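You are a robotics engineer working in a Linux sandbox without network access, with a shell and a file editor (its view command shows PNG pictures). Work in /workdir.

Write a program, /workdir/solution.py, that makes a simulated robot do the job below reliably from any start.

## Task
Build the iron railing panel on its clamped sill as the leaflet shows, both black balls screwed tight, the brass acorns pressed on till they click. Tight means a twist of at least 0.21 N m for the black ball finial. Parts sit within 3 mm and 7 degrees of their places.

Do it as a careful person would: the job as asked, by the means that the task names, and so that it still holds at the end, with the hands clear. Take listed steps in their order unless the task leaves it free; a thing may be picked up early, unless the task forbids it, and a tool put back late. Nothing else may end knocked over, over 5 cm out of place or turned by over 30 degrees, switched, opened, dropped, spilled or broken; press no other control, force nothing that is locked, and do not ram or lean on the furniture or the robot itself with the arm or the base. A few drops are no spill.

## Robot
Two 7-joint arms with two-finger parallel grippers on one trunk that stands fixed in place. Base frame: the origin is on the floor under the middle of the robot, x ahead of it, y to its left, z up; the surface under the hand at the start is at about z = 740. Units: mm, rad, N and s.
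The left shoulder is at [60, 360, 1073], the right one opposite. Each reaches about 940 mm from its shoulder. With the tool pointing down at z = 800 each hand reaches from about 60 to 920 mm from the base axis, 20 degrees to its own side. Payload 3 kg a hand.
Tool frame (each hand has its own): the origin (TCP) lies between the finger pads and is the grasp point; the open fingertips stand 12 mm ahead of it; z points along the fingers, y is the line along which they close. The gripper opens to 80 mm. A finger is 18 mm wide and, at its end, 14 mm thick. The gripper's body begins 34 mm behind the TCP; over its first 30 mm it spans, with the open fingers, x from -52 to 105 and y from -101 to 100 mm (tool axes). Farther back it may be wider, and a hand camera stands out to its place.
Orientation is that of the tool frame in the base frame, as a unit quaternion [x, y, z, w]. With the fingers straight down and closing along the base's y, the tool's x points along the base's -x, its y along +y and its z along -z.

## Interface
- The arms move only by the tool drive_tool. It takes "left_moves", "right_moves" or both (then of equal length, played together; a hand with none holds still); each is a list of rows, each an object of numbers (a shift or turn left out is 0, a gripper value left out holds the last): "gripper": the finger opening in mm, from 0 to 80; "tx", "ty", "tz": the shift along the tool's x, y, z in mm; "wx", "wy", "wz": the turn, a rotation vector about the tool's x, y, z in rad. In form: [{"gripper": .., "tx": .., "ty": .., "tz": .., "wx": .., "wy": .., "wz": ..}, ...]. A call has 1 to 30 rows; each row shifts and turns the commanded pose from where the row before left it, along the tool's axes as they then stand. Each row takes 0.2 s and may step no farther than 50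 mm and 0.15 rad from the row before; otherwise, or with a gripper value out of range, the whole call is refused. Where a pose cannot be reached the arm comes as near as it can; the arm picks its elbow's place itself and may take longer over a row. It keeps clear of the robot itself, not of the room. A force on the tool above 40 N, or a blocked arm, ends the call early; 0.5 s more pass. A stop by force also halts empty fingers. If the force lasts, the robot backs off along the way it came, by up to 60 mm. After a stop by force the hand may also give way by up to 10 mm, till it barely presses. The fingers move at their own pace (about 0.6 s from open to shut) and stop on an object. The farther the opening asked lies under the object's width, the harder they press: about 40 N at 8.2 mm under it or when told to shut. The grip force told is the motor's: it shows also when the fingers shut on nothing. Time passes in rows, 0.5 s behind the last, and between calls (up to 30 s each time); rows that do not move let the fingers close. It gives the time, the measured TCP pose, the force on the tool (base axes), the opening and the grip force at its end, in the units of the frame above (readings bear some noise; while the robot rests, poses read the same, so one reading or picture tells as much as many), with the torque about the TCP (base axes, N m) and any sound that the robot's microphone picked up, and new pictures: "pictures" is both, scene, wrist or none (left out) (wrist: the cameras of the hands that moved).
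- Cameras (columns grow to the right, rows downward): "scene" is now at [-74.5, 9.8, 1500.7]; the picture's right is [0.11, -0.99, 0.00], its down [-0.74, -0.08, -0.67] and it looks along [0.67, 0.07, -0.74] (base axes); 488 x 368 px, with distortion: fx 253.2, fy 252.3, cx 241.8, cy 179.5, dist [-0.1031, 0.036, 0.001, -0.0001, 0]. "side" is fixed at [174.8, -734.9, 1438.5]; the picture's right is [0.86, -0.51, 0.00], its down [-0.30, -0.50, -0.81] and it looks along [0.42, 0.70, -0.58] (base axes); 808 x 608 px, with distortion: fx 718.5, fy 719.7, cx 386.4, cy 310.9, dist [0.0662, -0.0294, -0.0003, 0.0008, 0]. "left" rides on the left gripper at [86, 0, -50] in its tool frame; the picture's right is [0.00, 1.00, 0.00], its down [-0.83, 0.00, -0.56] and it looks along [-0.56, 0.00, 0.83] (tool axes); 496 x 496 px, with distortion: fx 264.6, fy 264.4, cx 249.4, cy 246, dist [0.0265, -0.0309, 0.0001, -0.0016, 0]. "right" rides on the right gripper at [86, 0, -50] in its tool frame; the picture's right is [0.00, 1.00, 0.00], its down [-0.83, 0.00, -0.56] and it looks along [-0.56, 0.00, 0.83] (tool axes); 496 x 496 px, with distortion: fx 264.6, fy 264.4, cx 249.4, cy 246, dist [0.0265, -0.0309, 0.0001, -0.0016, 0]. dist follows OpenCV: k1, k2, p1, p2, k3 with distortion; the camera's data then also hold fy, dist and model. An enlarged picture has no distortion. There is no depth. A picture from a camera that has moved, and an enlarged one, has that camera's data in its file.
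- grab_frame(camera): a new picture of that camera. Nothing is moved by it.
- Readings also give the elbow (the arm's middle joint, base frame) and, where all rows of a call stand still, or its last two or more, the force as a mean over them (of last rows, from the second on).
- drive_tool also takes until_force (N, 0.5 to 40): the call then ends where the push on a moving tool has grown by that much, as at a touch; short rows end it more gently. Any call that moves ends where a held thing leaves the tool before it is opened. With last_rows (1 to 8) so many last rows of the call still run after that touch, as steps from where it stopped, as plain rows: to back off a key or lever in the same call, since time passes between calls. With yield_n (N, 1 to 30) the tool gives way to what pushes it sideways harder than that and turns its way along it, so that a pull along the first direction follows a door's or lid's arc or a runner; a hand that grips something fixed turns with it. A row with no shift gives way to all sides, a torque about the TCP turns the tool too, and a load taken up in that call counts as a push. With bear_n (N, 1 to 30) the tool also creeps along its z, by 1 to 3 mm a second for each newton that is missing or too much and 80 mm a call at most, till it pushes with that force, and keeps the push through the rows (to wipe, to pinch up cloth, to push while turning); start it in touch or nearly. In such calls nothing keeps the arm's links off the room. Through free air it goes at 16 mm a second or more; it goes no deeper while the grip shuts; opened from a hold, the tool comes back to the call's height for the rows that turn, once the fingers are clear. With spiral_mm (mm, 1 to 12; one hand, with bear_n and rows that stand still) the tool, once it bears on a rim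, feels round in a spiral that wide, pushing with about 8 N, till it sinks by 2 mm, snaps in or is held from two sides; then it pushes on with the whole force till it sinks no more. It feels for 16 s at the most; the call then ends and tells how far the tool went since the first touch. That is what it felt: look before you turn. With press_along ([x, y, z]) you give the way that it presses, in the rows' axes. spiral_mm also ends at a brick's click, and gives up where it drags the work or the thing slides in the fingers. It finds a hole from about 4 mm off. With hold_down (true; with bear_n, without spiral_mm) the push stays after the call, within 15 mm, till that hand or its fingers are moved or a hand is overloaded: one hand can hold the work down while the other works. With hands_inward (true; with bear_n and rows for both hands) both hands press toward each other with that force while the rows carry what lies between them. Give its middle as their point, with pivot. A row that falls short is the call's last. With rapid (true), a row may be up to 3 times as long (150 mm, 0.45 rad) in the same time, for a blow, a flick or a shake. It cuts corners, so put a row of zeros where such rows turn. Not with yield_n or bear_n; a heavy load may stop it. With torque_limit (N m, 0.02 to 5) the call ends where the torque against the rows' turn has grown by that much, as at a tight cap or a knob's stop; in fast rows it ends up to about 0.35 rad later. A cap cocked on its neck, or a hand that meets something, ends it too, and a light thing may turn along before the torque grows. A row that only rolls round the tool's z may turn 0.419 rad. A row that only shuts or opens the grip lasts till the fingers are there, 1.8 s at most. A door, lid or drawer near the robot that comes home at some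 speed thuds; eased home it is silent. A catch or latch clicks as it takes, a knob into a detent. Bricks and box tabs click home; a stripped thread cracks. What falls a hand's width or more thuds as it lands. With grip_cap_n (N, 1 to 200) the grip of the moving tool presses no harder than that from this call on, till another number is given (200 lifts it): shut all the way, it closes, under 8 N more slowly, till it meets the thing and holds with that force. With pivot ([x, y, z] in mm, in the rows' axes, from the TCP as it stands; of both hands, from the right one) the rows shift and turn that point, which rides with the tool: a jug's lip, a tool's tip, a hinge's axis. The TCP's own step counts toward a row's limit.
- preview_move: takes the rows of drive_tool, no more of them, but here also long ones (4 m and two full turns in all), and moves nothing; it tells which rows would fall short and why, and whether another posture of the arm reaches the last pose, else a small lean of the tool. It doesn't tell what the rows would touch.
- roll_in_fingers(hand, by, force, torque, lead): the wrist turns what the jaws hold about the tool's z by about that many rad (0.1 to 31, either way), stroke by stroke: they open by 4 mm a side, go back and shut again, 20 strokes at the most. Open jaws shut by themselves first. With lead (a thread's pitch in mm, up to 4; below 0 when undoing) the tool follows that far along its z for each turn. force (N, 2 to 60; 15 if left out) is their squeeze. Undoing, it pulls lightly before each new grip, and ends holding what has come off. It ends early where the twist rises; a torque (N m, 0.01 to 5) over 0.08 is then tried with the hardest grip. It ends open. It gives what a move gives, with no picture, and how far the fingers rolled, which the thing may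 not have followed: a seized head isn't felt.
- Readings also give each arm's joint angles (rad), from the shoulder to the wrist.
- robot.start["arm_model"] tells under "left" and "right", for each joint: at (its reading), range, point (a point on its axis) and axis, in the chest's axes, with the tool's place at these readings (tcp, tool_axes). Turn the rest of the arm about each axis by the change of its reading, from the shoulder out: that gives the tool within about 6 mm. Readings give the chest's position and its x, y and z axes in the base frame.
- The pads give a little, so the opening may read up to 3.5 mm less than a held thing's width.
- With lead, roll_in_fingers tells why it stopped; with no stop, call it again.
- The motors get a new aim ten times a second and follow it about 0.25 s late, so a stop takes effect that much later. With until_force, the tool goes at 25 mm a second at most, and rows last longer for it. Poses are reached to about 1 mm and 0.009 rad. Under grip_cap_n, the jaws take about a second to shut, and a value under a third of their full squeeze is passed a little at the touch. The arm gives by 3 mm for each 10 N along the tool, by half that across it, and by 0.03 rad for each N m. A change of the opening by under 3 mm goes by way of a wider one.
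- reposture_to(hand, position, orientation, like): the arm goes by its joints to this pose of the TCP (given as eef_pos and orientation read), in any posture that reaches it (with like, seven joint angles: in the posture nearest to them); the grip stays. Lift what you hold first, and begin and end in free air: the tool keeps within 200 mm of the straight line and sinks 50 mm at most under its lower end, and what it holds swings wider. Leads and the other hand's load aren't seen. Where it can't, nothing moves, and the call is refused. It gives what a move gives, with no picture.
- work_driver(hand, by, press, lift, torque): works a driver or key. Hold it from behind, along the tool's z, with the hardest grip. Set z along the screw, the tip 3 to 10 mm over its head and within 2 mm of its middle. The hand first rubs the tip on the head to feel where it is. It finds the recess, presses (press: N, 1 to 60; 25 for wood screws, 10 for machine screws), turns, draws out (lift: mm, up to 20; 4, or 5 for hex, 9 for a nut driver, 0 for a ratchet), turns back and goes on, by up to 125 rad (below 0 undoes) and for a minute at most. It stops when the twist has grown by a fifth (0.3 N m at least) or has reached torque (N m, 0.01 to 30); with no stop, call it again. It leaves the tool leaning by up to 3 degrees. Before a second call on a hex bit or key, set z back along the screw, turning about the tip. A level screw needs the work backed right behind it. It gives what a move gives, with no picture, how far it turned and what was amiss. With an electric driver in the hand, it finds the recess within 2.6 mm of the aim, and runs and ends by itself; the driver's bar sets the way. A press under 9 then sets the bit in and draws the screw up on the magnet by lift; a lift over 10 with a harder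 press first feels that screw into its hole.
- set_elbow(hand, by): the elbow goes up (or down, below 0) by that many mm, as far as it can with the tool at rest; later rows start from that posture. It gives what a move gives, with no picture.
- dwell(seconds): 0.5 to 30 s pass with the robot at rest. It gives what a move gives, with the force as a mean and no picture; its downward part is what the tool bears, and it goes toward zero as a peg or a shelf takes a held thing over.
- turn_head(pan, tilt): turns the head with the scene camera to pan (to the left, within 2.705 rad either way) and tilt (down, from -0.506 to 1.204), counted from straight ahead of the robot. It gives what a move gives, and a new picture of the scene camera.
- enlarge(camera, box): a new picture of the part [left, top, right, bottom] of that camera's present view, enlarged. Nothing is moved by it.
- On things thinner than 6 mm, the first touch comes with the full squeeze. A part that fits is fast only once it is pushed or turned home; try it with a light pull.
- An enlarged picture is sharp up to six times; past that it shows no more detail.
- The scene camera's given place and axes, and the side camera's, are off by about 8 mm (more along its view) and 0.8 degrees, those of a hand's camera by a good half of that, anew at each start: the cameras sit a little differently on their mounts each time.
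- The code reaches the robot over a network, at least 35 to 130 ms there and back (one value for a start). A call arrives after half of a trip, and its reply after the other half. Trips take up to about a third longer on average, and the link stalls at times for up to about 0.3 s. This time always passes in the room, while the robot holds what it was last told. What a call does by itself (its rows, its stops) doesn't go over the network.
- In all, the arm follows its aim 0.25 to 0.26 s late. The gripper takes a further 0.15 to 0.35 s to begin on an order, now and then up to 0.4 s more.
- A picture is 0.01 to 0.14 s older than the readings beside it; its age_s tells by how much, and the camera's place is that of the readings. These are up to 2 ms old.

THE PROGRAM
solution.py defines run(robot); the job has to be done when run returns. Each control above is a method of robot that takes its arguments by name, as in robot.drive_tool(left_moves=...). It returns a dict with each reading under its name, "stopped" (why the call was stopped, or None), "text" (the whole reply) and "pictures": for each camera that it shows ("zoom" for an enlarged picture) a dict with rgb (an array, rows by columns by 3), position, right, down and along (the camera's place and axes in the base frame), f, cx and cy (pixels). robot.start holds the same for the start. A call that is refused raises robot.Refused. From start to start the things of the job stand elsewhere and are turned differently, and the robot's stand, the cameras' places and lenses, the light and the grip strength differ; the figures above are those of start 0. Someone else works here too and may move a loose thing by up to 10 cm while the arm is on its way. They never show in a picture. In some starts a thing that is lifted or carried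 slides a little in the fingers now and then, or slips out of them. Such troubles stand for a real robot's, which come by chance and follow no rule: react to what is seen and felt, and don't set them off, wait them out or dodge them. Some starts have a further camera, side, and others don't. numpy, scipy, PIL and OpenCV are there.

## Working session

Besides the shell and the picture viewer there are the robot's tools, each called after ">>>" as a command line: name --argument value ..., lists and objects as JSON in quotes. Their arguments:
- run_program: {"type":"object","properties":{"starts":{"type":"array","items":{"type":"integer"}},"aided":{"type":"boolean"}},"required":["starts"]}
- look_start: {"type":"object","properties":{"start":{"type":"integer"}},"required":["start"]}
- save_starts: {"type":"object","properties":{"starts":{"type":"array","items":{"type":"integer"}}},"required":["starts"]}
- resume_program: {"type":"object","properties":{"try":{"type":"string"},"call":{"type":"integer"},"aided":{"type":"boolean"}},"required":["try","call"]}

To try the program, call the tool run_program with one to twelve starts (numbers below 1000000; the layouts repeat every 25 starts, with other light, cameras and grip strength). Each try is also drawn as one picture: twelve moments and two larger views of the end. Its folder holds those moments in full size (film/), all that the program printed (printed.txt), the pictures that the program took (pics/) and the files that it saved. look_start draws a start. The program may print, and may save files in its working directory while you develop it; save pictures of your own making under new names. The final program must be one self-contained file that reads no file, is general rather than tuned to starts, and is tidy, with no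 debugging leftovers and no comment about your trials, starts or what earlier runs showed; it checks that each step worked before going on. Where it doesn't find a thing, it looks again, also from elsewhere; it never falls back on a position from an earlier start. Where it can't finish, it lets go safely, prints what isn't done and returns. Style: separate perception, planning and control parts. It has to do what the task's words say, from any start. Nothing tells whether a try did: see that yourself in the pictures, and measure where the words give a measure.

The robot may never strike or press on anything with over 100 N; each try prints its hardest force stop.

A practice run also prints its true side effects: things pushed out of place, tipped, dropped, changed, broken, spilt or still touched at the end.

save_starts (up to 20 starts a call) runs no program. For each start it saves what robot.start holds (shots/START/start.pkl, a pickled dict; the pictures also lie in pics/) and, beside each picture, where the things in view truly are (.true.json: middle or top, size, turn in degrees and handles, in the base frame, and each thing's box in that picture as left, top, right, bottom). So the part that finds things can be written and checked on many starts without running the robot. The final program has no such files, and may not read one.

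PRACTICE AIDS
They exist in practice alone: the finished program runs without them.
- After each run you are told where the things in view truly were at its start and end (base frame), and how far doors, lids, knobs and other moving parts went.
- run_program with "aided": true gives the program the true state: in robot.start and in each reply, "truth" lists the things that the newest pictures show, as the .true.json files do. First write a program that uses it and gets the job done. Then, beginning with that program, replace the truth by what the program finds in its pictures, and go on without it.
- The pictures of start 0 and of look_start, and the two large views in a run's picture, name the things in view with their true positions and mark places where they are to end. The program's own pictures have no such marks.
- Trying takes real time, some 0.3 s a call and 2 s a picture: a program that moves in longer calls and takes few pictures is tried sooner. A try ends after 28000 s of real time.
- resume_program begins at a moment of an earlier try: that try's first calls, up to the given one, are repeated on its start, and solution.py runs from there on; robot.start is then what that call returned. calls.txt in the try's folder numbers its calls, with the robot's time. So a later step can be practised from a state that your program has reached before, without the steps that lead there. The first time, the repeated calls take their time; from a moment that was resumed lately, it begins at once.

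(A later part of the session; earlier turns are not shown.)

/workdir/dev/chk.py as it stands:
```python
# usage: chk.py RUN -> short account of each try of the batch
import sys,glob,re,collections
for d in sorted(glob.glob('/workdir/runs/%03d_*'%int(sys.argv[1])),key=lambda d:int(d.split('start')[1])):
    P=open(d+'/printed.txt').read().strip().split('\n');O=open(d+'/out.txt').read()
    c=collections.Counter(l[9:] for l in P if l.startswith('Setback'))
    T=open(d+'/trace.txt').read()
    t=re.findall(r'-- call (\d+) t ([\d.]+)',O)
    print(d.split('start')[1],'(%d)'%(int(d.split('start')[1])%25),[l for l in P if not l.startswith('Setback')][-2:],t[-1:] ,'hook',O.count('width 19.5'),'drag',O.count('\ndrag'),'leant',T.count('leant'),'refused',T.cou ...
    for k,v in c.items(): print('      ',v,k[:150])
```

>>> run_program --starts '[222,223,227,228,230,231,232,235,236,239,241,242]'

```text
start 222: the program ran to its end; ended at 1807 s after 953 calls; force stops 0; side effects: none; picture: runs/045_start222/film.png
truly, at the start (base frame, mm): twisted bar middle [505.0, 265.0, 835.0], turned -90.0 degrees; twisted bar middle [505.0, 205.0, 835.0], turned -90.0 degrees; twisted bar middle [505.0, 145.0, 835.0], turned -90.0 degrees; plain end post middle [405.0, 235.0, 834.0], turned -90.0 degrees; plain end post middle [405.0, 175.0, 834.0], turned -90.0 degrees; heart scroll middle [534.0, -610.0, 748.0], turned -146.0 degrees; heart scroll middle [409.0, -286.0, 750.0], turned 180.0 degrees; heart scroll middle [575.0, -242.0, 748.0], turned -110.0 degrees; heart scroll middle [339.0, -592.0, 748.0], turned -128.0 degrees; punched top rail middle [298.0, -96.0, 756.0], turned -93.0 degrees; black ball finial middle [364.0, 218.0, 759.0],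 turned -14.0 degrees; black ball finial middle [292.0, 247.0, 759.0], turned 126.0 degrees; brass acorn finial middle [569.0, -333.0, 761.0], turned 70.0 degrees; brass acorn finial middle [366.0, -125.0, 761.0], turned -92.0 degrees; brass acorn finial middle [646.0, -424.0, 761.0], turned 55.0 degrees; leaflet middle [740.0, -61.0, 873.0], turned -90.0 degrees
truly, at the end (base frame, mm): twisted bar middle [465.0, -55.0, 836.0], turned -90.0 degrees; twisted bar middle [465.0, -130.0, 836.0], turned -91.0 degrees; twisted bar middle [465.0, -206.0, 836.0], turned -90.0 degrees; plain end post middle [465.0, 19.0, 835.0], turned -91.0 degrees; plain end post middle [465.0, -280.0, 835.0], turned -90.0 degrees; heart scroll middle [465.0, -92.0, 793.0], turned 90.0 degrees; heart scroll middle [465.0, -243.0, 793.0], turned 90.0 degrees; heart scroll middle [465.0, -167.0, 793.0], turned 90.0 degrees; heart scroll middle [465.0, -17.0, 793.0], turned 90.0 degrees; punched top rail middle [465.0, -130.0, 908.0], turned -90.0 degrees; black ball finial middle [465.0, -280.0, 931.0], turned -41.0 degrees; black ball finial middle [465.0, 20.0, 931.0], turned -131.0 degrees; brass acorn finial middle [465.0, -130.0, 934.0], turned 47.0 degrees; brass acorn finial middle [465.0, -207.0, 934.0], turned -114.0 degrees; brass acorn finial middle [465.0, -55.0, 934.0], turned 54.0 degrees
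The panel is built.

start 223: the program ran to its end; ended at 1788 s after 959 calls; force stops 0; side effects: none; picture: runs/045_start223/film.png
truly, at the start (base frame, mm): twisted bar middle [605.0, 415.0, 835.0], turned -90.0 degrees; twisted bar middle [605.0, 355.0, 835.0], turned -90.0 degrees; twisted bar middle [605.0, 295.0, 835.0], turned -90.0 degrees; plain end post middle [505.0, 385.0, 834.0], turned -90.0 degrees; plain end post middle [505.0, 325.0, 834.0], turned -90.0 degrees; heart scroll middle [458.0, -231.0, 748.0], turned -63.0 degrees; heart scroll middle [517.0, -430.0, 752.0], turned 140.0 degrees; heart scroll middle [791.0, -201.0, 748.0], turned 143.0 degrees; heart scroll middle [510.0, -501.0, 748.0], turned -9.0 degrees; punched top rail middle [469.0, 19.0, 744.0], turned -90.0 degrees; black ball finial middle [691.0, 300.0, 759.0], turned 83.0 degrees; black ball finial middle [657.0, 75.0, 759.0], turned 128.0 degrees; brass acorn finial middle [369.0, -363.0, 761.0], turned 81.0 degrees; brass acorn finial middle [716.0, -331.0, 761.0], turned 105.0 degrees; brass acorn finial middle [466.0, -337.0, 761.0], turned -146.0 degrees
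truly, at the end (base frame, mm): twisted bar middle [565.0, 20.0, 836.0], turned -90.0 degrees; twisted bar middle [565.0, 95.0, 836.0], turned -90.0 degrees; twisted bar middle [565.0, -55.0, 836.0], turned -90.0 degrees; plain end post middle [565.0, 169.0, 835.0], turned -90.0 degrees; plain end post middle [565.0, -130.0, 835.0], turned -91.0 degrees; heart scroll middle [565.0, 133.0, 793.0], turned 90.0 degrees; heart scroll middle [565.0, -17.0, 793.0], turned -90.0 degrees; heart scroll middle [565.0, 58.0, 793.0], turned 90.0 degrees; heart scroll middle [565.0, -93.0, 793.0], turned -90.0 degrees; punched top rail middle [566.0, 19.0, 908.0], turned -90.0 degrees; black ball finial middle [565.0, -130.0, 931.0], turned 46.0 degrees; black ball finial middle [565.0, 169.0, 931.0], turned 140.0 degrees; brass acorn finial middle [565.0, 95.0, 934.0], turned 78.0 degrees; brass acorn finial middle [565.0, 20.0, 934.0], turned -53.0 degrees; brass acorn finial middle [565.0, -55.0, 934.0], turned 57.0 degrees
Setback: the scroll is no longer where it was.
Setback: the acorn has slipped in the left hand.
The panel is built.

start 227: the program ran to its end; ended at 1723 s after 905 calls; force stops 0; side effects: none; picture: runs/045_start227/film.png
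truly, at the start (base frame, mm): twisted bar middle [555.0, 365.0, 835.0], turned -90.0 degrees; twisted bar middle [555.0, 305.0, 835.0], turned -90.0 degrees; twisted bar middle [555.0, 245.0, 835.0], turned -90.0 degrees; plain end post middle [455.0, 335.0, 834.0], turned -90.0 degrees; plain end post middle [455.0, 275.0, 834.0], turned -90.0 degrees; heart scroll middle [471.0, -42.0, 753.0], turned -150.0 degrees; heart scroll middle [320.0, -437.0, 748.0], turned 14.0 degrees; heart scroll middle [405.0, -374.0, 748.0], turned -2.0 degrees; heart scroll middle [658.0, -86.0, 748.0], turned -3.0 degrees; punched top rail middle [355.0, -27.0, 756.0], turned -94.0 degrees; black ball finial middle [575.0, 125.0, 759.0], turned -103.0 degrees; black ball finial middle [672.0, 244.0, 759.0], turned -176.0 degrees; brass acorn finial middle [477.0, -250.0, 761.0], turned 172.0 degrees; brass acorn finial middle [605.0, -234.0, 761.0], turned 132.0 degrees; brass acorn finial middle [777.0, -279.0, 761.0], turned 38.0 degrees; leaflet middle [830.0, -8.0, 873.0], turned -94.0 degrees
truly, at the end (base frame, mm): twisted bar middle [515.0, 45.0, 836.0], turned -90.0 degrees; twisted bar middle [515.0, -31.0, 836.0], turned -90.0 degrees; twisted bar middle [515.0, -106.0, 836.0], turned -90.0 degrees; plain end post middle [516.0, 119.0, 835.0], turned -90.0 degrees; plain end post middle [516.0, -180.0, 835.0], turned -91.0 degrees; heart scroll middle [515.0, -67.0, 793.0], turned -90.0 degrees; heart scroll middle [515.0, 7.0, 793.0], turned -90.0 degrees; heart scroll middle [515.0, -143.0, 793.0], turned -90.0 degrees; heart scroll middle [515.0, 82.0, 793.0], turned 90.0 degrees; punched top rail middle [516.0, -31.0, 908.0], turned -90.0 degrees; black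 ball finial middle [516.0, -180.0, 931.0], turned -135.0 degrees; black ball finial middle [516.0, 119.0, 931.0], turned -175.0 degrees; brass acorn finial middle [515.0, -106.0, 934.0], turned 14.0 degrees; brass acorn finial middle [515.0, -31.0, 934.0], turned 110.0 degrees; brass acorn finial middle [515.0, 45.0, 934.0], turned 38.0 degrees
The panel is built.

start 228: the program ran to its end; ended at 2690 s after 1244 calls; force stops 0; side effects: none; picture: runs/045_start228/film.png
truly, at the start (base frame, mm): twisted bar middle [605.0, 465.0, 835.0], turned -90.0 degrees; twisted bar middle [605.0, 405.0, 835.0], turned -90.0 degrees; twisted bar middle [605.0, 345.0, 835.0], turned -90.0 degrees; plain end post middle [505.0, 435.0, 834.0], turned -90.0 degrees; plain end post middle [505.0, 375.0, 834.0], turned -90.0 degrees; heart scroll middle [352.0, -65.0, 748.0], turned -90.0 degrees; heart scroll middle [841.0, -280.0, 748.0], turned -3.0 degrees; heart scroll middle [520.0, -29.0, 760.0], turned 64.0 degrees; heart scroll middle [439.0, -391.0, 748.0], turned 96.0 degrees; punched top rail middle [462.0, 56.0, 752.0], turned -100.0 degrees; black ball finial middle [739.0, 404.0, 759.0], turned 18.0 degrees; black ball finial middle [366.0, 282.0, 759.0], turned -106.0 degrees; brass acorn finial middle [482.0, -187.0, 761.0], turned -158.0 degrees; brass acorn finial middle [415.0, -260.0, 761.0], turned -47.0 degrees; brass acorn finial middle [662.0, -261.0, 761.0], turned 98.0 degrees; leaflet middle [843.0, 56.0, 873.0], turned -95.0 degrees
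truly, at the end (base frame, mm): twisted bar middle [565.0, 69.0, 836.0], turned -90.0 degrees; twisted bar middle [565.0, 145.0, 836.0], turned -90.0 degrees; twisted bar middle [565.0, -6.0, 836.0], turned -90.0 degrees; plain end post middle [565.0, -81.0, 835.0], turned -90.0 degrees; plain end post middle [642.0, 4.0, 748.0], turned 101.0 degrees; heart scroll middle [565.0, 32.0, 793.0], turned -90.0 degrees; heart scroll middle [565.0, -43.0, 793.0], turned 90.0 degrees; heart scroll middle [565.0, 182.0, 793.0], turned 90.0 degrees; heart scroll middle [565.0, 107.0, 793.0], turned 90.0 degrees; punched top rail middle [425.0, 45.0, 756.0], turned -90.0 degrees; black ball finial middle [739.0, 404.0, 759.0], turned 18.0 degrees; black ball finial middle [366.0, 282.0, 759.0], turned -106.0 degrees; brass acorn finial middle [482.0, -187.0, 761.0], turned -158.0 degrees; brass acorn finial middle [415.0, -260.0, 761.0], turned -47.0 degrees; brass acorn finial middle [662.0, -261.0, 761.0], turned 98.0 degrees
Setback: the post has slipped in the left hand.
Not done: 1 x post, 1 x rail, 2 x ball, 3 x acorn not fitted.

start 230: the program ran to its end; ended at 1938 s after 1017 calls; force stops 0; side effects: none; picture: runs/045_start230/film.png
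truly, at the start (base frame, mm): twisted bar middle [455.0, 315.0, 835.0], turned -90.0 degrees; twisted bar middle [455.0, 255.0, 835.0], turned -90.0 degrees; twisted bar middle [455.0, 195.0, 835.0], turned -90.0 degrees; plain end post middle [355.0, 285.0, 834.0], turned -90.0 degrees; plain end post middle [355.0, 225.0, 834.0], turned -90.0 degrees; heart scroll middle [493.0, -136.0, 748.0], turned -178.0 degrees; heart scroll middle [285.0, -520.0, 748.0], turned -62.0 degrees; heart scroll middle [222.0, -274.0, 748.0], turned 162.0 degrees; heart scroll middle [484.0, -235.0, 748.0], turned -13.0 degrees; punched top rail middle [327.0, -84.0, 750.0], turned -85.0 degrees; black ball finial middle [365.0, 372.0, 759.0], turned -96.0 degrees; black ball finial middle [550.0, 156.0, 759.0], turned 65.0 degrees; brass acorn finial middle [387.0, -300.0, 761.0], turned 70.0 degrees; brass acorn finial middle [540.0, -424.0, 761.0], turned -175.0 degrees; brass acorn finial middle [396.0, -542.0, 761.0], turned -165.0 degrees; leaflet middle [697.0, -151.0, 873.0], turned -106.0 degrees
truly, at the end (base frame, mm): twisted bar middle [415.0, -80.0, 836.0], turned -90.0 degrees; twisted bar middle [415.0, -5.0, 836.0], turned -90.0 degrees; twisted bar middle [415.0, -155.0, 836.0], turned -90.0 degrees; plain end post middle [416.0, 70.0, 835.0], turned -90.0 degrees; plain end post middle [416.0, -230.0, 835.0], turned 89.0 degrees; heart scroll middle [415.0, 32.0, 793.0], turned 90.0 degrees; heart scroll middle [415.0, -43.0, 793.0], turned -90.0 degrees; heart scroll middle [415.0, -192.0, 793.0], turned 90.0 degrees; heart scroll middle [415.0, -117.0, 793.0], turned -90.0 degrees; punched top rail middle [416.0, -80.0, 908.0], turned -90.0 degrees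; black ball finial middle [416.0, 70.0, 931.0], turned -132.0 degrees; black ball finial middle [416.0, -230.0, 931.0], turned 4.0 degrees; brass acorn finial middle [415.0, -155.0, 934.0], turned 47.0 degrees; brass acorn finial middle [415.0, -80.0, 934.0], turned -107.0 degrees; brass acorn finial middle [415.0, -5.0, 934.0], turned 37.0 degrees
Setback: the scroll has slipped in the left hand.
The panel is built.

start 231: the program ran to its end; ended at 1722 s after 910 calls; force stops 0; side effects: none; picture: runs/045_start231/film.png
truly, at the start (base frame, mm): twisted bar middle [605.0, 415.0, 835.0], turned -90.0 degrees; twisted bar middle [605.0, 355.0, 835.0], turned -90.0 degrees; twisted bar middle [605.0, 295.0, 835.0], turned -90.0 degrees; plain end post middle [505.0, 385.0, 834.0], turned -90.0 degrees; plain end post middle [505.0, 325.0, 834.0], turned -90.0 degrees; heart scroll middle [499.0, -10.0, 748.0], turned -8.0 degrees; heart scroll middle [472.0, -214.0, 748.0], turned -100.0 degrees; heart scroll middle [480.0, -388.0, 748.0], turned 138.0 degrees; heart scroll middle [459.0, -482.0, 748.0], turned 53.0 degrees; punched top rail middle [425.0, 20.0, 756.0], turned -90.0 degrees; black ball finial middle [621.0, 115.0, 759.0], turned 129.0 degrees; black ball finial middle [474.0, 140.0, 759.0], turned 175.0 degrees; brass acorn finial middle [365.0, 68.0, 761.0], turned 8.0 degrees; brass acorn finial middle [514.0, -74.0, 761.0], turned -119.0 degrees; brass acorn finial middle [371.0, -84.0, 761.0], turned 123.0 degrees
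truly, at the end (base frame, mm): twisted bar middle [565.0, -55.0, 836.0], turned -90.0 degrees; twisted bar middle [565.0, 95.0, 836.0], turned -90.0 degrees; twisted bar middle [565.0, 20.0, 836.0], turned -90.0 degrees; plain end post middle [565.0, -130.0, 835.0], turned -91.0 degrees; plain end post middle [565.0, 170.0, 835.0], turned -90.0 degrees; heart scroll middle [565.0, -93.0, 793.0], turned 90.0 degrees; heart scroll middle [565.0, -18.0, 793.0], turned -90.0 degrees; heart scroll middle [565.0, 57.0, 793.0], turned 90.0 degrees; heart scroll middle [565.0, 132.0, 793.0], turned 90.0 degrees; punched top rail middle [565.0, 20.0, 908.0], turned -90.0 degrees; black ball finial middle [565.0, 170.0, 931.0], turned 138.0 degrees; black ball finial middle [565.0, -130.0, 931.0], turned 136.0 degrees; brass acorn finial middle [565.0, 95.0, 934.0], turned 8.0 degrees; brass acorn finial middle [565.0, -55.0, 934.0], turned -134.0 degrees; brass acorn finial middle [565.0, 20.0, 934.0], turned 100.0 degrees
The panel is built.

start 232: the program ran to its end; ended at 1665 s after 898 calls; force stops 0; side effects: none; picture: runs/045_start232/film.png
truly, at the start (base frame, mm): twisted bar middle [605.0, 365.0, 835.0], turned -90.0 degrees; twisted bar middle [605.0, 305.0, 835.0], turned -90.0 degrees; twisted bar middle [605.0, 245.0, 835.0], turned -90.0 degrees; plain end post middle [505.0, 335.0, 834.0], turned -90.0 degrees; plain end post middle [505.0, 275.0, 834.0], turned -90.0 degrees; heart scroll middle [551.0, -528.0, 748.0], turned -55.0 degrees; heart scroll middle [389.0, -412.0, 748.0], turned 131.0 degrees; heart scroll middle [699.0, -193.0, 748.0], turned -151.0 degrees; heart scroll middle [506.0, -129.0, 750.0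], turned 141.0 degrees; punched top rail middle [425.0, -30.0, 756.0], turned -90.0 degrees; black ball finial middle [660.0, 350.0, 759.0], turned -38.0 degrees; black ball finial middle [482.0, 134.0, 759.0], turned -38.0 degrees; brass acorn finial middle [615.0, -100.0, 761.0], turned 113.0 degrees; brass acorn finial middle [492.0, -27.0, 761.0], turned -125.0 degrees; brass acorn finial middle [731.0, -427.0, 761.0], turned -128.0 degrees; leaflet middle [886.0, 33.0, 873.0], turned -82.0 degrees
truly, at the end (base frame, mm): twisted bar middle [565.0, -30.0, 836.0], turned -90.0 degrees; twisted bar middle [565.0, 45.0, 836.0], turned -90.0 degrees; twisted bar middle [565.0, -105.0, 836.0], turned -90.0 degrees; plain end post middle [565.0, 120.0, 835.0], turned -89.0 degrees; plain end post middle [565.0, -180.0, 835.0], turned -90.0 degrees; heart scroll middle [565.0, 83.0, 793.0], turned 90.0 degrees; heart scroll middle [565.0, 8.0, 793.0], turned 90.0 degrees; heart scroll middle [565.0, -142.0, 793.0], turned -90.0 degrees; heart scroll middle [565.0, -68.0, 793.0], turned -90.0 degrees; punched top rail middle [565.0, -30.0, 908.0], turned -90.0 degrees; black ball finial middle [565.0, 120.0, 931.0], turned -86.0 degrees; black ball finial middle [565.0, -180.0, 931.0], turned -43.0 degrees; brass acorn finial middle [565.0, -105.0, 934.0], turned 91.0 degrees; brass acorn finial middle [565.0, -30.0, 934.0], turned -147.0 degrees; brass acorn finial middle [565.0, 45.0, 934.0], turned -128.0 degrees
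The panel is built.

start 235: the program ran to its end; ended at 605 s after 373 calls; force stops 0; side effects: none; picture: runs/045_start235/film.png
truly, at the start (base frame, mm): twisted bar middle [555.0, 415.0, 835.0], turned -90.0 degrees; twisted bar middle [555.0, 355.0, 835.0], turned -90.0 degrees; twisted bar middle [555.0, 295.0, 835.0], turned -90.0 degrees; plain end post middle [455.0, 385.0, 834.0], turned -90.0 degrees; plain end post middle [455.0, 325.0, 834.0], turned -90.0 degrees; heart scroll middle [576.0, -108.0, 750.0], turned -127.0 degrees; heart scroll middle [422.0, -281.0, 748.0], turned -12.0 degrees; heart scroll middle [332.0, 35.0, 748.0], turned -5.0 degrees; heart scroll middle [313.0, -283.0, 748.0], turned -51.0 degrees; punched top rail middle [412.0, 51.0, 753.0], turned -93.0 degrees; black ball finial middle [468.0, 124.0, 759.0], turned 55.0 degrees; black ball finial middle [662.0, 73.0, 759.0], turned -97.0 degrees; brass acorn finial middle [666.0, -167.0, 761.0], turned 153.0 degrees; brass acorn finial middle [471.0, -486.0, 761.0], turned -135.0 degrees; brass acorn finial middle [311.0, -110.0, 761.0], turned -89.0 degrees; leaflet middle [822.0, -48.0, 873.0], turned -85.0 degrees
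truly, at the end (base frame, mm): twisted bar middle [555.0, 415.0, 835.0], turned -90.0 degrees; twisted bar middle [555.0, 355.0, 835.0], turned -90.0 degrees; twisted bar middle [555.0, 295.0, 835.0], turned -90.0 degrees; plain end post middle [455.0, 385.0, 834.0], turned -90.0 degrees; plain end post middle [455.0, 325.0, 834.0], turned -90.0 degrees; heart scroll middle [677.0, -454.0, 748.0], turned -180.0 degrees; heart scroll middle [439.0, -33.0, 748.0], turned 175.0 degrees; heart scroll middle [515.0, 132.0, 793.0], turned -90.0 degrees; heart scroll middle [313.0, -283.0, 748.0], turned -51.0 degrees; punched top rail middle [698.0, 370.0, 744.0], turned -90.0 degrees; black ball finial middle [368.0, 253.0, 759.0], turned 100.0 degrees; black ball finial middle [662.0, 73.0, 759.0], turned -97.0 degrees; brass acorn finial middle [666.0, -167.0, 761.0], turned 153.0 degrees; brass acorn finial middle [471.0, -486.0, 761.0], turned -135.0 degrees; brass acorn finial middle [311.0, -110.0, 761.0], turned -89.0 degrees
Setback: the rail has slipped in the left hand.
Setback: the ball has slipped in the right hand.
Setback: the scroll has slipped in the right hand.
Setback: no free way for the left arm.
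Setback: no free way for the left arm.
Setback: no free way for the left arm.
Setback: no free way for the left arm.
Setback: no free way for the left arm.
Setback: no free way for the left arm.
Setback: no free way for the left arm.
Setback: no free way for the left arm.
Setback: no free way for the left arm.
Setback: no free way for the left arm.
Not done: 3 x scroll, 3 x bar, 2 x post, 1 x rail, 2 x ball, 3 x acorn not fitted.

start 236: the program ran to its end; ended at 2030 s after 1083 calls; force stops 0; side effects: none; picture: runs/045_start236/film.png
truly, at the start (base frame, mm): twisted bar middle [605.0, 415.0, 835.0], turned -90.0 degrees; twisted bar middle [605.0, 355.0, 835.0], turned -90.0 degrees; twisted bar middle [605.0, 295.0, 835.0], turned -90.0 degrees; plain end post middle [505.0, 385.0, 834.0], turned -90.0 degrees; plain end post middle [505.0, 325.0, 834.0], turned -90.0 degrees; heart scroll middle [490.0, -464.0, 748.0], turned -160.0 degrees; heart scroll middle [696.0, -122.0, 748.0], turned -78.0 degrees; heart scroll middle [702.0, -230.0, 748.0], turned 67.0 degrees; heart scroll middle [467.0, -276.0, 748.0], turned -167.0 degrees; punched top rail middle [468.0, 27.0, 744.0], turned -90.0 degrees; black ball finial middle [394.0, 76.0, 759.0], turned 141.0 degrees; black ball finial middle [646.0, 117.0, 759.0], turned 69.0 degrees; brass acorn finial middle [713.0, -13.0, 761.0], turned -51.0 degrees; brass acorn finial middle [396.0, -185.0, 761.0], turned 65.0 degrees; brass acorn finial middle [573.0, -473.0, 761.0], turned 37.0 degrees; leaflet middle [876.0, 105.0, 873.0], turned -83.0 degrees
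truly, at the end (base frame, mm): twisted bar middle [565.0, 20.0, 836.0], turned -90.0 degrees; twisted bar middle [565.0, 95.0, 836.0], turned -90.0 degrees; twisted bar middle [565.0, -55.0, 836.0], turned -90.0 degrees; plain end post middle [565.0, 170.0, 835.0], turned -93.0 degrees; plain end post middle [565.0, -130.0, 835.0], turned -91.0 degrees; heart scroll middle [565.0, -18.0, 793.0], turned 90.0 degrees; heart scroll middle [565.0, -93.0, 793.0], turned -90.0 degrees; heart scroll middle [565.0, 133.0, 793.0], turned 90.0 degrees; heart scroll middle [565.0, 57.0, 793.0], turned -90.0 degrees; punched top rail middle [566.0, 20.0, 908.0], turned -90.0 degrees; black ball finial middle [565.0, -130.0, 931.0], turned 94.0 degrees; black ball finial middle [565.0, 170.0, 931.0], turned -136.0 degrees; brass acorn finial middle [565.0, 95.0, 934.0], turned -104.0 degrees; brass acorn finial middle [565.0, -55.0, 934.0], turned 88.0 degrees; brass acorn finial middle [565.0, 21.0, 934.0], turned 43.0 degrees
Setback: the rail has slipped in the left hand.
Setback: the ball has slipped in the left hand.
Setback: the acorn has slipped in the right hand.
Setback: the acorn has slipped in the right hand.
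Setback: the acorn has slipped in the right hand.
The panel is built.

start 239: the program ran to its end; ended at 1814 s after 974 calls; force stops 0; side effects: none; picture: runs/045_start239/film.png
truly, at the start (base frame, mm): twisted bar middle [655.0, 415.0, 835.0], turned -90.0 degrees; twisted bar middle [655.0, 355.0, 835.0], turned -90.0 degrees; twisted bar middle [655.0, 295.0, 835.0], turned -90.0 degrees; plain end post middle [555.0, 385.0, 834.0], turned -90.0 degrees; plain end post middle [555.0, 325.0, 834.0], turned -90.0 degrees; heart scroll middle [741.0, 35.0, 748.0], turned -64.0 degrees; heart scroll middle [676.0, -150.0, 748.0], turned 176.0 degrees; heart scroll middle [520.0, -258.0, 748.0], turned 173.0 degrees; heart scroll middle [568.0, -96.0, 752.0], turned -163.0 degrees; punched top rail middle [446.0, 53.0, 752.0], turned -97.0 degrees; black ball finial middle [576.0, 484.0, 759.0], turned 53.0 degrees; black ball finial middle [639.0, 474.0, 759.0], turned 104.0 degrees; brass acorn finial middle [757.0, -247.0, 761.0], turned 111.0 degrees; brass acorn finial middle [533.0, -443.0, 761.0], turned -102.0 degrees; brass acorn finial middle [590.0, -199.0, 761.0], turned -147.0 degrees; leaflet middle [937.0, -2.0, 873.0], turned -83.0 degrees
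truly, at the end (base frame, mm): twisted bar middle [615.0, 95.0, 836.0], turned -90.0 degrees; twisted bar middle [615.0, 20.0, 836.0], turned -90.0 degrees; twisted bar middle [615.0, -55.0, 836.0], turned -90.0 degrees; plain end post middle [615.0, 170.0, 835.0], turned -90.0 degrees; plain end post middle [615.0, -130.0, 835.0], turned -90.0 degrees; heart scroll middle [615.0, -92.0, 793.0], turned 90.0 degrees; heart scroll middle [615.0, 133.0, 793.0], turned 90.0 degrees; heart scroll middle [615.0, -18.0, 793.0], turned 90.0 degrees; heart scroll middle [615.0, 58.0, 793.0], turned 90.0 degrees; punched top rail middle [614.0, 20.0, 908.0], turned -90.0 degrees; black ball finial middle [615.0, 170.0, 931.0], turned 48.0 degrees; black ball finial middle [614.0, -130.0, 931.0], turned 48.0 degrees; brass acorn finial middle [615.0, 20.0, 934.0], turned -46.0 degrees; brass acorn finial middle [615.0, 95.0, 934.0], turned -102.0 degrees; brass acorn finial middle [615.0, -55.0, 934.0], turned -179.0 degrees
Setback: the scroll has slipped in the right hand.
Setback: the fingers did not close on the scroll as they should.
Setback: the fingers did not close on the scroll as they should.
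Setback: the fingers did not close on the scroll as they should.
Setback: the acorn has slipped in the right hand.
The panel is built.

start 241: the program ran to its end; ended at 1718 s after 928 calls; force stops 0; side effects: none; picture: runs/045_start241/film.png
truly, at the start (base frame, mm): twisted bar middle [655.0, 415.0, 835.0], turned -90.0 degrees; twisted bar middle [655.0, 355.0, 835.0], turned -90.0 degrees; twisted bar middle [655.0, 295.0, 835.0], turned -90.0 degrees; plain end post middle [555.0, 385.0, 834.0], turned -90.0 degrees; plain end post middle [555.0, 325.0, 834.0], turned -90.0 degrees; heart scroll middle [536.0, -67.0, 753.0], turned 115.0 degrees; heart scroll middle [594.0, -485.0, 748.0], turned -17.0 degrees; heart scroll middle [772.0, -233.0, 748.0], turned 142.0 degrees; heart scroll middle [485.0, -390.0, 748.0], turned -73.0 degrees; punched top rail middle [474.0, 20.0, 756.0], turned -91.0 degrees; black ball finial middle [548.0, 92.0, 759.0], turned -72.0 degrees; black ball finial middle [674.0, 208.0, 759.0], turned 61.0 degrees; brass acorn finial middle [723.0, 89.0, 761.0], turned -132.0 degrees; brass acorn finial middle [526.0, -116.0, 761.0], turned -141.0 degrees; brass acorn finial middle [542.0, -205.0, 761.0], turned -29.0 degrees; leaflet middle [877.0, 63.0, 873.0], turned -91.0 degrees
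truly, at the end (base frame, mm): twisted bar middle [615.0, 95.0, 836.0], turned -90.0 degrees; twisted bar middle [615.0, 19.0, 836.0], turned -90.0 degrees; twisted bar middle [615.0, -55.0, 836.0], turned -90.0 degrees; plain end post middle [616.0, -130.0, 835.0], turned -90.0 degrees; plain end post middle [616.0, 170.0, 835.0], turned -92.0 degrees; heart scroll middle [615.0, 57.0, 793.0], turned -90.0 degrees; heart scroll middle [615.0, -92.0, 793.0], turned -90.0 degrees; heart scroll middle [615.0, -17.0, 793.0], turned 90.0 degrees; heart scroll middle [615.0, 133.0, 793.0], turned 90.0 degrees; punched top rail middle [615.0, 20.0, 908.0], turned -90.0 degrees; black ball finial middle [617.0, -130.0, 931.0], turned -86.0 degrees; black ball finial middle [616.0, 170.0, 931.0], turned 47.0 degrees; brass acorn finial middle [615.0, 19.0, 934.0], turned -154.0 degrees; brass acorn finial middle [615.0, -55.0, 934.0], turned -163.0 degrees; brass acorn finial middle [615.0, 95.0, 934.0], turned -6.0 degrees
The panel is built.

start 242: the program ran to its end; ended at 1951 s after 1022 calls; force stops 0; side effects: none; picture: runs/045_start242/film.png
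truly, at the start (base frame, mm): twisted bar middle [505.0, 465.0, 835.0], turned -90.0 degrees; twisted bar middle [505.0, 405.0, 835.0], turned -90.0 degrees; twisted bar middle [505.0, 345.0, 835.0], turned -90.0 degrees; plain end post middle [405.0, 435.0, 834.0], turned -90.0 degrees; plain end post middle [405.0, 375.0, 834.0], turned -90.0 degrees; heart scroll middle [378.0, -14.0, 748.0], turned -170.0 degrees; heart scroll middle [373.0, -277.0, 748.0], turned 37.0 degrees; heart scroll middle [534.0, 132.0, 750.0], turned -54.0 degrees; heart scroll middle [335.0, -401.0, 748.0], turned -150.0 degrees; punched top rail middle [302.0, 62.0, 756.0], turned -88.0 degrees; black ball finial middle [447.0, 588.0, 759.0], turned 71.0 degrees; black ball finial middle [618.0, 218.0, 759.0], turned 148.0 degrees; brass acorn finial middle [652.0, -195.0, 761.0], turned -175.0 degrees; brass acorn finial middle [279.0, -193.0, 761.0], turned 102.0 degrees; brass acorn finial middle [386.0, -181.0, 761.0], turned 97.0 degrees; leaflet middle [776.0, 69.0, 873.0], turned -95.0 degrees
truly, at the end (base frame, mm): twisted bar middle [465.0, 145.0, 836.0], turned -90.0 degrees; twisted bar middle [465.0, 70.0, 836.0], turned -91.0 degrees; twisted bar middle [465.0, -5.0, 836.0], turned -90.0 degrees; plain end post middle [466.0, -80.0, 835.0], turned -91.0 degrees; plain end post middle [465.0, 220.0, 835.0], turned -90.0 degrees; heart scroll middle [465.0, -43.0, 793.0], turned -90.0 degrees; heart scroll middle [465.0, 32.0, 793.0], turned -90.0 degrees; heart scroll middle [465.0, 107.0, 793.0], turned -90.0 degrees; heart scroll middle [465.0, 182.0, 793.0], turned -90.0 degrees; punched top rail middle [465.0, 71.0, 908.0], turned -90.0 degrees; black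 ball finial middle [465.0, 220.0, 931.0], turned 49.0 degrees; black ball finial middle [466.0, -79.0, 931.0], turned 93.0 degrees; brass acorn finial middle [465.0, 145.0, 934.0], turned 28.0 degrees; brass acorn finial middle [465.0, 70.0, 934.0], turned 79.0 degrees; brass acorn finial middle [465.0, -5.0, 934.0], turned 121.0 degrees
Setback: the scroll is no longer where it was.
Setback: the post has slipped in the left hand.
The panel is built.
```

```bash
cd /workdir; python3 dev/chk.py 45; echo; tail -60 runs/045_start235/out.txt | cut -c1-220
```

```text
222 (22) ['The panel is built.'] [('953', '1807.0')] hook 0 drag 0 leant 0 refused 0 thud 0 Traceback 0
223 (23) ['The panel is built.'] [('959', '1788.0')] hook 1 drag 0 leant 0 refused 0 thud 1 Traceback 0
       1 the scroll is no longer where it was.
       1 the acorn has slipped in the left hand.
227 (2) ['The panel is built.'] [('905', '1722.6')] hook 1 drag 0 leant 0 refused 0 thud 0 Traceback 0
228 (3) ['Not done: 1 x post, 1 x rail, 2 x ball, 3 x acorn not fitted.'] [('1244', '2690.0')] hook 0 drag 0 leant 0 refused 3 thud 1 Traceback 0
       1 the post has slipped in the left hand.
230 (5) ['The panel is built.'] [('1017', '1938.4')] hook 0 drag 0 leant 0 refused 5 thud 0 Traceback 0
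       1 the scroll has slipped in the left hand.
231 (6) ['The panel is built.'] [('910', '1722.3')] hook 0 drag 0 leant 0 refused 0 thud 0 Traceback 0
232 (7) ['The panel is built.'] [('898', '1664.5')] hook 0 drag 0 leant 0 refused 4 thud 0 Traceback 0
235 (10) ['Not done: 3 x scroll, 3 x bar, 2 x post, 1 x rail, 2 x ball, 3 x acorn not fitted.'] [('373', '604.5')] hook 0 drag 0 leant 0 refused 30 thud 0 Traceback 0
       1 the rail has slipped in the left hand.
       1 the ball has slipped in the right hand.
       1 the scroll has slipped in the right hand.
       10 no free way for the left arm.
236 (11) ['The panel is built.'] [('1083', '2030.4')] hook 0 drag 2 leant 0 refused 0 thud 1 Traceback 0
       1 the rail has slipped in the left hand.
       1 the ball has slipped in the left hand.
       3 the acorn has slipped in the right hand.
239 (14) ['The panel is built.'] [('974', '1814.1')] hook 1 drag 0 leant 0 refused 0 thud 0 Traceback 0
       1 the scroll has slipped in the right hand.
       3 the fingers did not close on the scroll as they should.
       1 the acorn has slipped in the right hand.
241 (16) ['The panel is built.'] [('928', '1717.5')] hook 0 drag 0 leant 0 refused 0 thud 0 Traceback 0
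242 (17) ['The panel is built.'] [('1022', '1951.3')] hook 0 drag 0 leant 0 refused 5 thud 0 Traceback 0
       1 the scroll is no longer where it was.
       1 the post has slipped in the left hand.

  perch scroll [   0.  -150.    28.8] 0.41 0.00
  perch scroll [   0.  -112.5   28.8] 0.35 0.00
  perch scroll [   0.  -112.5   28.8] 0.49 0.00
  perch scroll [  0.  -75.   28.8] 0.37 0.00
  perch scroll [  0.  -75.   28.8] 0.49 0.00
  perch scroll [  0.  -37.5  28.8] 0.37 0.00
  perch scroll [  0.  -37.5  28.8] 0.51 0.00
  perch scroll [ 0.   0.  28.8] 0.38 0.00
  perch scroll [ 0.   0.  28.8] 0.49 0.00
  perch scroll [ 0.  37.5 28.8] 0.27 0.00
  perch scroll [ 0.  37.5 28.8] 0.43 0.00
  perch scroll [ -20.32 -291.94   28.  ] 1.00 0.04
  perch scroll [ -20.32 -291.94   28.  ] 0.84 0.04
  perch scroll [  59.68 -292.17   28.  ] 0.61 0.03
  perch scroll [  59.68 -292.17   28.  ] 0.52 0.03
  found? scroll [-76.   -52.     7.13] 1.00 0.87
-- call 261 t 454.3 real 428 cpu 68
inspect scroll [56, 57] 1.00 0.83 [-75.79 -51.96   7.75] (0.23454742224352176, 0.0005912743921020247)
inspect scroll [58, 59] 1.00 0.82 [-182.16   14.78    7.75] (0.8789658833413742, 0.015757469985058038)
transfer scroll [-182.16   14.78    7.75] -> seat [  0.  112.5  28.8] left width 52 cost 3.49 leans 0.52 1.05
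still there scroll 60 1.00 0.76 0.2
  above 0.1
grip scroll left short 0.5 gap 51.7 of 52.0 [-0.2  0.4 -0.3] lean 0.52
held scroll [61, 62] 0.69 0.87 slide [-1.13  0.16  1.44] turn [-0.68  7.89 -2.4 ]
insert scroll [  0.  112.5  28.8] short 0.2 [1.3 0.6 0.2] lean 1.05
seated? scroll [63, 64] 0.74 0.94 [ 0.42 -0.23 -0.16] lean 0.004
-- call 309 t 530.8 real 484 cpu 71
inspect scroll [65, 66] 1.00 0.84 [-202.88 -302.43    7.75] (0.3535203849837758, 0.008079908516299318)
transfer scroll [-202.88 -302.43    7.75] -> seat [  0.  -37.5  28.8] left width 52 cost 3.61 leans 0.79 0.79
TROUBLE no free way for the left arm 325 
-- call 325 t 554.3 real 498 cpu 72
transfer scroll [-202.88 -302.43    7.75] -> seat [  0.  -37.5  28.8] left width 52 cost 3.40 leans 0.79 0.79
TROUBLE no free way for the left arm 330 
-- call 330 t 558.6 real 501 cpu 73
transfer scroll [-202.88 -302.43    7.75] -> seat [  0.  -37.5  28.8] left width 52 cost 3.41 leans 0.79 0.79
TROUBLE no free way for the left arm 335 
-- call 335 t 563.0 real 505 cpu 74
transfer scroll [-202.88 -302.43    7.75] -> seat [  0.  -37.5  28.8] left width 52 cost 3.41 leans 0.79 0.79
TROUBLE no free way for the left arm 340 
-- call 340 t 567.4 real 508 cpu 74
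transfer scroll [-202.88 -302.43    7.75] -> seat [  0.  -37.5  28.8] left width 52 cost 3.41 leans 0.79 0.79
TROUBLE no free way for the left arm 345 
-- call 345 t 571.7 real 511 cpu 75
transfer scroll [-202.88 -302.43    7.75] -> seat [  0.  -37.5  28.8] left width 52 cost 3.41 leans 0.79 0.79
TROUBLE no free way for the left arm 350 
-- call 350 t 577.5 real 515 cpu 75
transfer scroll [-202.88 -302.43    7.75] -> seat [  0.  -37.5  28.8] left width 52 cost 3.41 leans 0.79 0.79
TROUBLE no free way for the left arm 355 
-- call 355 t 582.0 real 518 cpu 76
transfer scroll [-202.88 -302.43    7.75] -> seat [  0.  -37.5  28.8] left width 52 cost 3.41 leans 0.79 0.79
TROUBLE no free way for the left arm 360 
-- call 360 t 587.2 real 521 cpu 77
transfer scroll [-202.88 -302.43    7.75] -> seat [  0.  -37.5  28.8] left width 52 cost 3.41 leans 0.79 0.79
TROUBLE no free way for the left arm 365 
-- call 365 t 592.3 real 525 cpu 77
transfer scroll [-202.88 -302.43    7.75] -> seat [  0.  -37.5  28.8] left width 52 cost 3.41 leans 0.79 0.79
TROUBLE no free way for the left arm 370 
-- call 370 t 596.9 real 528 cpu 78
-- call 373 t 604.5 real 532 cpu 78
time 531.7976775169373 77.962985898
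```

```bash
cd /workdir; cat src/80_job.py
```

```text
# ======================================================================
# The job: the leaflet's steps
# ======================================================================

@dataclass(eq=False)
class Seat:
    """A part's place in the panel, and the part once it is there."""
    shape: Shape
    frame: np.ndarray
    part: Thing = None

    def berths(self):
        turns = np.arange(0, 2 * np.pi - 1e-3, self.shape.period or np.pi / 8)
        frames = [self.frame @ turned(EZ * turn) for turn in turns]
        if self.shape is RAIL:
            frames += [frame @ turned(EY * np.pi) for frame in frames]
        return [Berth("seat", frame, seat=self) for frame in frames]


class Job:
    """Builds the panel step by step."""

    def __init__(self, robot):
        self.rig = Rig(robot)
        self.arms = self.rig.arms
        self.mover = Mover(self.rig)
        self.eyes = Eyes(self.rig, self.mover)
        self.lookout = Lookout(self.mover, self.eyes)
        self.bench = self.transfers = self.hands = None
        self.seats = []
        self.setbacks = self.fumbles = 0

    def set_up(self, bench):
        self.bench = bench
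        self.transfers = Transfers(self.mover.planner, bench)
        self.hands = Hands(self.mover, self.lookout, self.transfers)
        self.seats = [Seat(shape, bench.frame @ place) for shape, place in PANEL]

    def begin(self):
        self.set_up(Setup(self.mover, self.eyes, self.lookout).run())

    def seek_missing(self):
        """Looks for parts whose places are not known; tells whether some are still not found."""
        if self.bench.lacks_parts():
            self.lookout.survey()
        return self.bench.lacks_parts()

    def open_berths(self, shape):
        return [berth for seat in self.seats if seat.shape is shape and seat.part is None for berth in seat.berths()]

    def onward(self, part, frame=None):
        """The transfer that can take the part to its seat once the steps before its own are done, or None."""
        first = min(k for k, seat in enumerate(self.seats) if seat.shape is part.shape)
        due = [seat for seat in self.seats[:first] if seat.part is None]
        gone = [thing for thing in self.bench.things
                if thing.state == "loose" and any(seat.shape is thing.shape for seat in due)]
        return self.transfers.find(part, self.open_berths(part.shape), frame,
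                                   ahead=[Thing(seat.shape, seat.frame) for seat in due], skip=gone)

    def resting_berths(self, part, spots, rest):
        """Places to lay the part at these spots; one that is to be stood up had best point toward the robot."""
        shape = part.shape
        if shape in UPRIGHTS + FINIALS:
            flips = [turned(EZ * turn) for turn in np.arange(0, 6.2, shape.period or np.pi / 4)]
        else:
            flips = [np.eye(4), turned((EY if shape is RAIL else EZ) * np.pi)]
        return [Berth("table", spot.frame @ rest @ flip, spot.cost + (shape is not SCROLL) * (spot.frame @ rest)[0, 2])
                for spot in spots for flip in flips]

    def stand_berths(self, part):
        """Places to stand the part up: in a socket of the block or the rack, or on the block if it has no tenon."""
        if part.shape is RAIL:
            return []
        kind, turns = ("table", 8) if part.shape in FINIALS else ("socket", 4)
        places = [(stand, stand.frame @ pose(spot)) for stand in self.bench.things if stand.shape in (BLOCK, RACK)
                  for spot in (SOCKETS[stand.shape.name] if kind == "socket" else BLOCK_TOPS * (stand.shape is BLOCK))]
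        return [Berth(kind, place @ turned(EZ * 2 * np.pi * k / turns), 1.0)
                for stand, place in places for k in range(turns)
                if part.shape.boxes.placed(place).gaps(self.bench.thing_boxes([part, stand])).min() > 8]

    def way_round(self, part):
        """A transfer to a place from which the part can go to its seat, or else to an easier place."""
        usual, *others = part.shape.rests
        places, fallback, found = self.transfers.table_berths(part), None, []
        for spots in places if part.shape not in UPRIGHTS else ():
            berths = self.resting_berths(part, spots, usual)
            for _ in range(3):
                transfer = self.transfers.find(part, berths)
                if transfer is None:
                    break
                onward = self.onward(part, transfer.berth.frame)
                if onward is not None:
                    found.append((transfer.cost + onward.cost, transfer))
                    break
                fallback = fallback or transfer
                berths = turned_from(berths, transfer.berth.frame)
        if found:
            return min(found, key=lambda each: each[0])[1]
        transfer = self.transfers.find(part, self.stand_berths(part)) or fallback
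        for rest, spots in itertools.product([usual] * (part.shape in UPRIGHTS) + others, places):
            if transfer is None:
                transfer = self.transfers.find(part, turned_from(self.resting_berths(part, spots, rest), part.frame))
        return transfer

    def move_aside(self, part):
        """Carries the part to a better place, or else drags it; tells whether a hand got to it."""
        transfer = self.way_round(part)
        drag = self.transfers.drag(part) if transfer is None or transfer.grasp.cost >= SKEW_COST else None
        if drag is not None:
            self.hands.drag(part, *drag)
        elif transfer is not None:
            self.carry_out(part, transfer)
        return drag is not None or transfer is not None

    def fit(self, part):
        """Brings the part straight to its seat; tells whether there was a way."""
        berth = self.berth_under(part)
        transfer = self.onward(part) if berth is None else None
        if berth is not None:
            self.take_up(part, berth)
        elif transfer is not None:
            self.carry_out(part, transfer)
        return berth is not None or transfer is not None

    def carry_out(self, part, transfer):
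        log('transfer', part.shape.name, self.bench.local(part.middle), '->', transfer.berth.kind, self.bench.local(transfer.berth.frame[:3, 3]), transfer.side, 'width', transfer.grasp.width, 'cost %.2f' % transfer.cost, 'leans %.2f %.2f' % (lean_of(part.frame @ transfer.grasp.hold), lean_of(transfer.berth.frame @ transfer.grasp.hold)))
        self.hands.take(part, transfer)
        arm = self.arms[transfer.side]
        if transfer.berth.kind == "table":
            if not self.hands.set_down(arm, [transfer.berth]):
                self.put_away(arm)
        elif transfer.berth.kind == "socket":
            self.hands.insert(arm, self.stand_berths(part))
        else:
            work = {"rail": self.hands.lay_rail, "ball": self.hands.screw_on, "acorn": self.hands.press_on}
            berth = work.get(part.shape.name, self.hands.insert)(arm, self.open_berths(part.shape))
            self.finish(part, berth, arm.side)

    def finish(self, part, berth, side=None):
        """Tightens a ball, and checks that the part sits as it should."""
        if part.shape is BALL:
            post = min(self.bench.of(POST, "fitted"), key=lambda post: np.linalg.norm(post.middle - part.middle))
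            self.hands.tighten(part, post)
            if self.setbacks < 4 and abs(self.lookout.turn_of(post) or 0.0) > 0.085:
                raise Trouble("the post has turned in its hole")
            side = None
        if not self.lookout.seated(part, side):
            raise Trouble(f"the {part.shape.name} does not sit in its place")
        berth.seat.part, part.state = part, "fitted"

    def berth_under(self, part):
        """The open berth that the part already sits in, or that a finial stands on, or None."""
        for berth in self.open_berths(part.shape):
            frame = part.frame
            if part.shape in FINIALS:
                frame = shifted(frame, -EZ * np.clip(frame[2, 3] - berth.frame[2, 3], 0, PIN_SHOWING - 3))
            square = part.shape in FINIALS or apart(frame, berth.frame)[1] < 0.1
            if square and in_place(part.shape, frame, berth.frame):
                return berth
        return None

    def take_up(self, part, berth):
        """Goes on with a part that is found on its berth."""
        part.frame, part.views = berth.frame, []
        if part.shape is BALL:
            self.hands.screw_afresh(part)
        elif part.shape is ACORN:
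            self.hands.press_home(part)
        self.finish(part, berth)

    def measured(self, part):
        if not part.views and not self.lookout.inspect(part):
            self.lookout.survey(part.middle)
            return False
        return True

    def advance(self, shape):
        """Brings one part of this shape one move nearer to its seat."""
        parts = self.bench.of(shape, "loose")
        if not parts:
            if self.setbacks > 1:
                self.lookout.relent()
            self.lookout.survey()
            raise Trouble(f"the next {shape.name} had to be searched for")
        for move in (self.fit, self.move_aside):
            for part in sorted(parts, key=self.distance_to_panel):
                if not self.measured(part) or move(part):
                    return
        for part in parts:
            part.views = []
        raise Trouble(f"no {shape.name} can be taken hold of")

    def distance_to_panel(self, part):
        return part.boxes().gaps(Boxes.spanning([(-8, 8, -140, 140, 0, 100)]).placed(self.bench.frame), 600.0).min()

    def hemmed_in(self, part):
        """Whether the panel, as it grows, would keep the hands from the part."""
        return self.distance_to_panel(part) < 60 if part.shape is SCROLL else self.onward(part) is None

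    def make_room(self, shapes):
        """Moves one of the parts that would be hemmed in; tells whether there may be more to do."""
        for part in [part for shape in shapes for part in self.bench.of(shape, "loose")]:
            if self.hemmed_in(part):
                if not self.measured(part):
                    return True
                if self.hemmed_in(part) and self.berth_under(part) is None and self.move_aside(part):
                    self.measured(part)
                    return True
        return False

    def put_away(self, arm):
        """Lays down whatever the hand still holds, and looks for the part if it has dropped or had no place."""
        part = arm.part
        part.frame = arm.tool @ inverse(arm.grasp.hold)
        self.fumbles += 1
        if arm.gap < EMPTY_GAP or self.fumbles > 5 or not self.lay_down(arm):
            self.hands.shed(arm)
            self.lookout.survey(part.middle)

    def lay_down(self, arm):
        """Stands the held part in a socket or lays it on the table; tells whether there was a place."""
        part = arm.part
        if part.shape in UPRIGHTS and arm.gap < PIN_WIDTH + 2 < arm.grasp.width and part.frame[2, 2] > 0.7:
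            arm.grasp = Grasp(pose((0, 0, SHOULDER + 15), arm.grasp.hold[:3, :3]), PIN_WIDTH)
            arm.note_load()
        self.mover.back_off(arm.side)
        sockets = self.stand_berths(part)
        if part.shape in UPRIGHTS and self.fumbles < 3 and self.transfers.landing(arm.side, part, arm.grasp, sockets):
            self.hands.insert(arm, sockets)
            return True
        spots = self.transfers.table_berths(part, 12)
        inner = sorted(spots, key=lambda each: -min(self.bench.inside(each[0].frame[:3, 3]), 2 * part.shape.reach))
        hanging = [part.shape.lying(tool_down(0) @ arm.grasp.hold[:3, :3].T, raised) for raised in (0, 4, 8)]
        places = [self.resting_berths(part, each, rest) for rest in part.shape.rests for each in spots]
        places += [[Berth("table", spot.frame @ rest) for spot in each] for rest in hanging for each in inner]
        if any(self.hands.set_down(arm, berths) for berths in places):
            return True
        self.mover.park(arm.side)
        return False

    def attempt(self, step, *arguments):
        """Takes a step with both hands empty and in free air; whatever goes wrong in it is told and counted."""
        try:
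            for arm in self.arms.values():
                if arm.part is not None:
                    self.put_away(arm)
                    return True
                self.mover.back_off(arm.side)
            self.fumbles = 0
            return step(*arguments)
        except Exception as trouble:
            log('TROUBLE', trouble, _n[0], '' if isinstance(trouble, Trouble) else traceback.format_exc())
            print(f"Setback: {trouble}.")
            self.setbacks += 1
            return True
        finally:
            checkpoint(self)

    def persist(self, step, *arguments, tries=3):
        """Attempts a step till it tells of nothing more to do."""
        for _ in range(tries):
            if not self.attempt(step, *arguments):
                return

    def take_step(self, shape):
        """Fits all parts of this shape; tells whether that worked."""
        blocked = {"scroll": (SCROLL, RAIL, BALL, ACORN), "bar": (RAIL, BALL, ACORN)}.get(shape.name, ())
        self.setbacks = 0
        for _ in range(12):
            if not self.open_berths(shape) or self.setbacks > 5 or not self.attempt(self.make_room, blocked):
                break
        self.setbacks = 0
        for _ in range(40):
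            if self.open_berths(shape) and self.setbacks <= 10:
                self.attempt(self.advance, shape)
        return not self.open_berths(shape)

    def review(self):
        """Looks the panel over, and opens the seats whose parts are no longer in place."""
        doubted = self.lookout.doubted([seat.part for seat in self.seats if seat.part is not None])
        for seat in self.seats:
            if seat.part in doubted and not self.lookout.seated(seat.part):
                seat.part.state, seat.part = "loose", None

    def build(self):
        """Takes the leaflet's steps in their order, with a review before the rail closes the panel and at the end."""
        self.persist(self.begin)
        if not self.seats:
            return
        self.persist(self.seek_missing)
        order = [shape for shape, _, _ in STEPS]
        for shapes in (order[:3], order):
            for _ in range(3):
                if not all(self.take_step(shape) for shape in shapes):
                    return
                self.persist(self.review)
                if not any(self.open_berths(shape) for shape in shapes):
                    break
            else:
                return

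    def withdraw(self):
        for side in SIDES:
            self.mover.park(side)

    def leave(self):
        """Lays down what is still held, takes the hands clear and tells how far the job got."""
        self.persist(self.withdraw, tries=9)
        if not self.seats:
            print("Not done: the bench could not be measured, so nothing was built.")
        elif all(seat.part is not None for seat in self.seats):
            print("The panel is built.")
        else:
            names = [seat.shape.name for seat in self.seats if seat.part is None]
            counts = ", ".join(f"{names.count(name)} x {name}" for name in dict.fromkeys(names))
            print(f"Not done: {counts} not fitted.")


def run(robot):
    job = Job(robot)
    job.build()
    job.leave()
```

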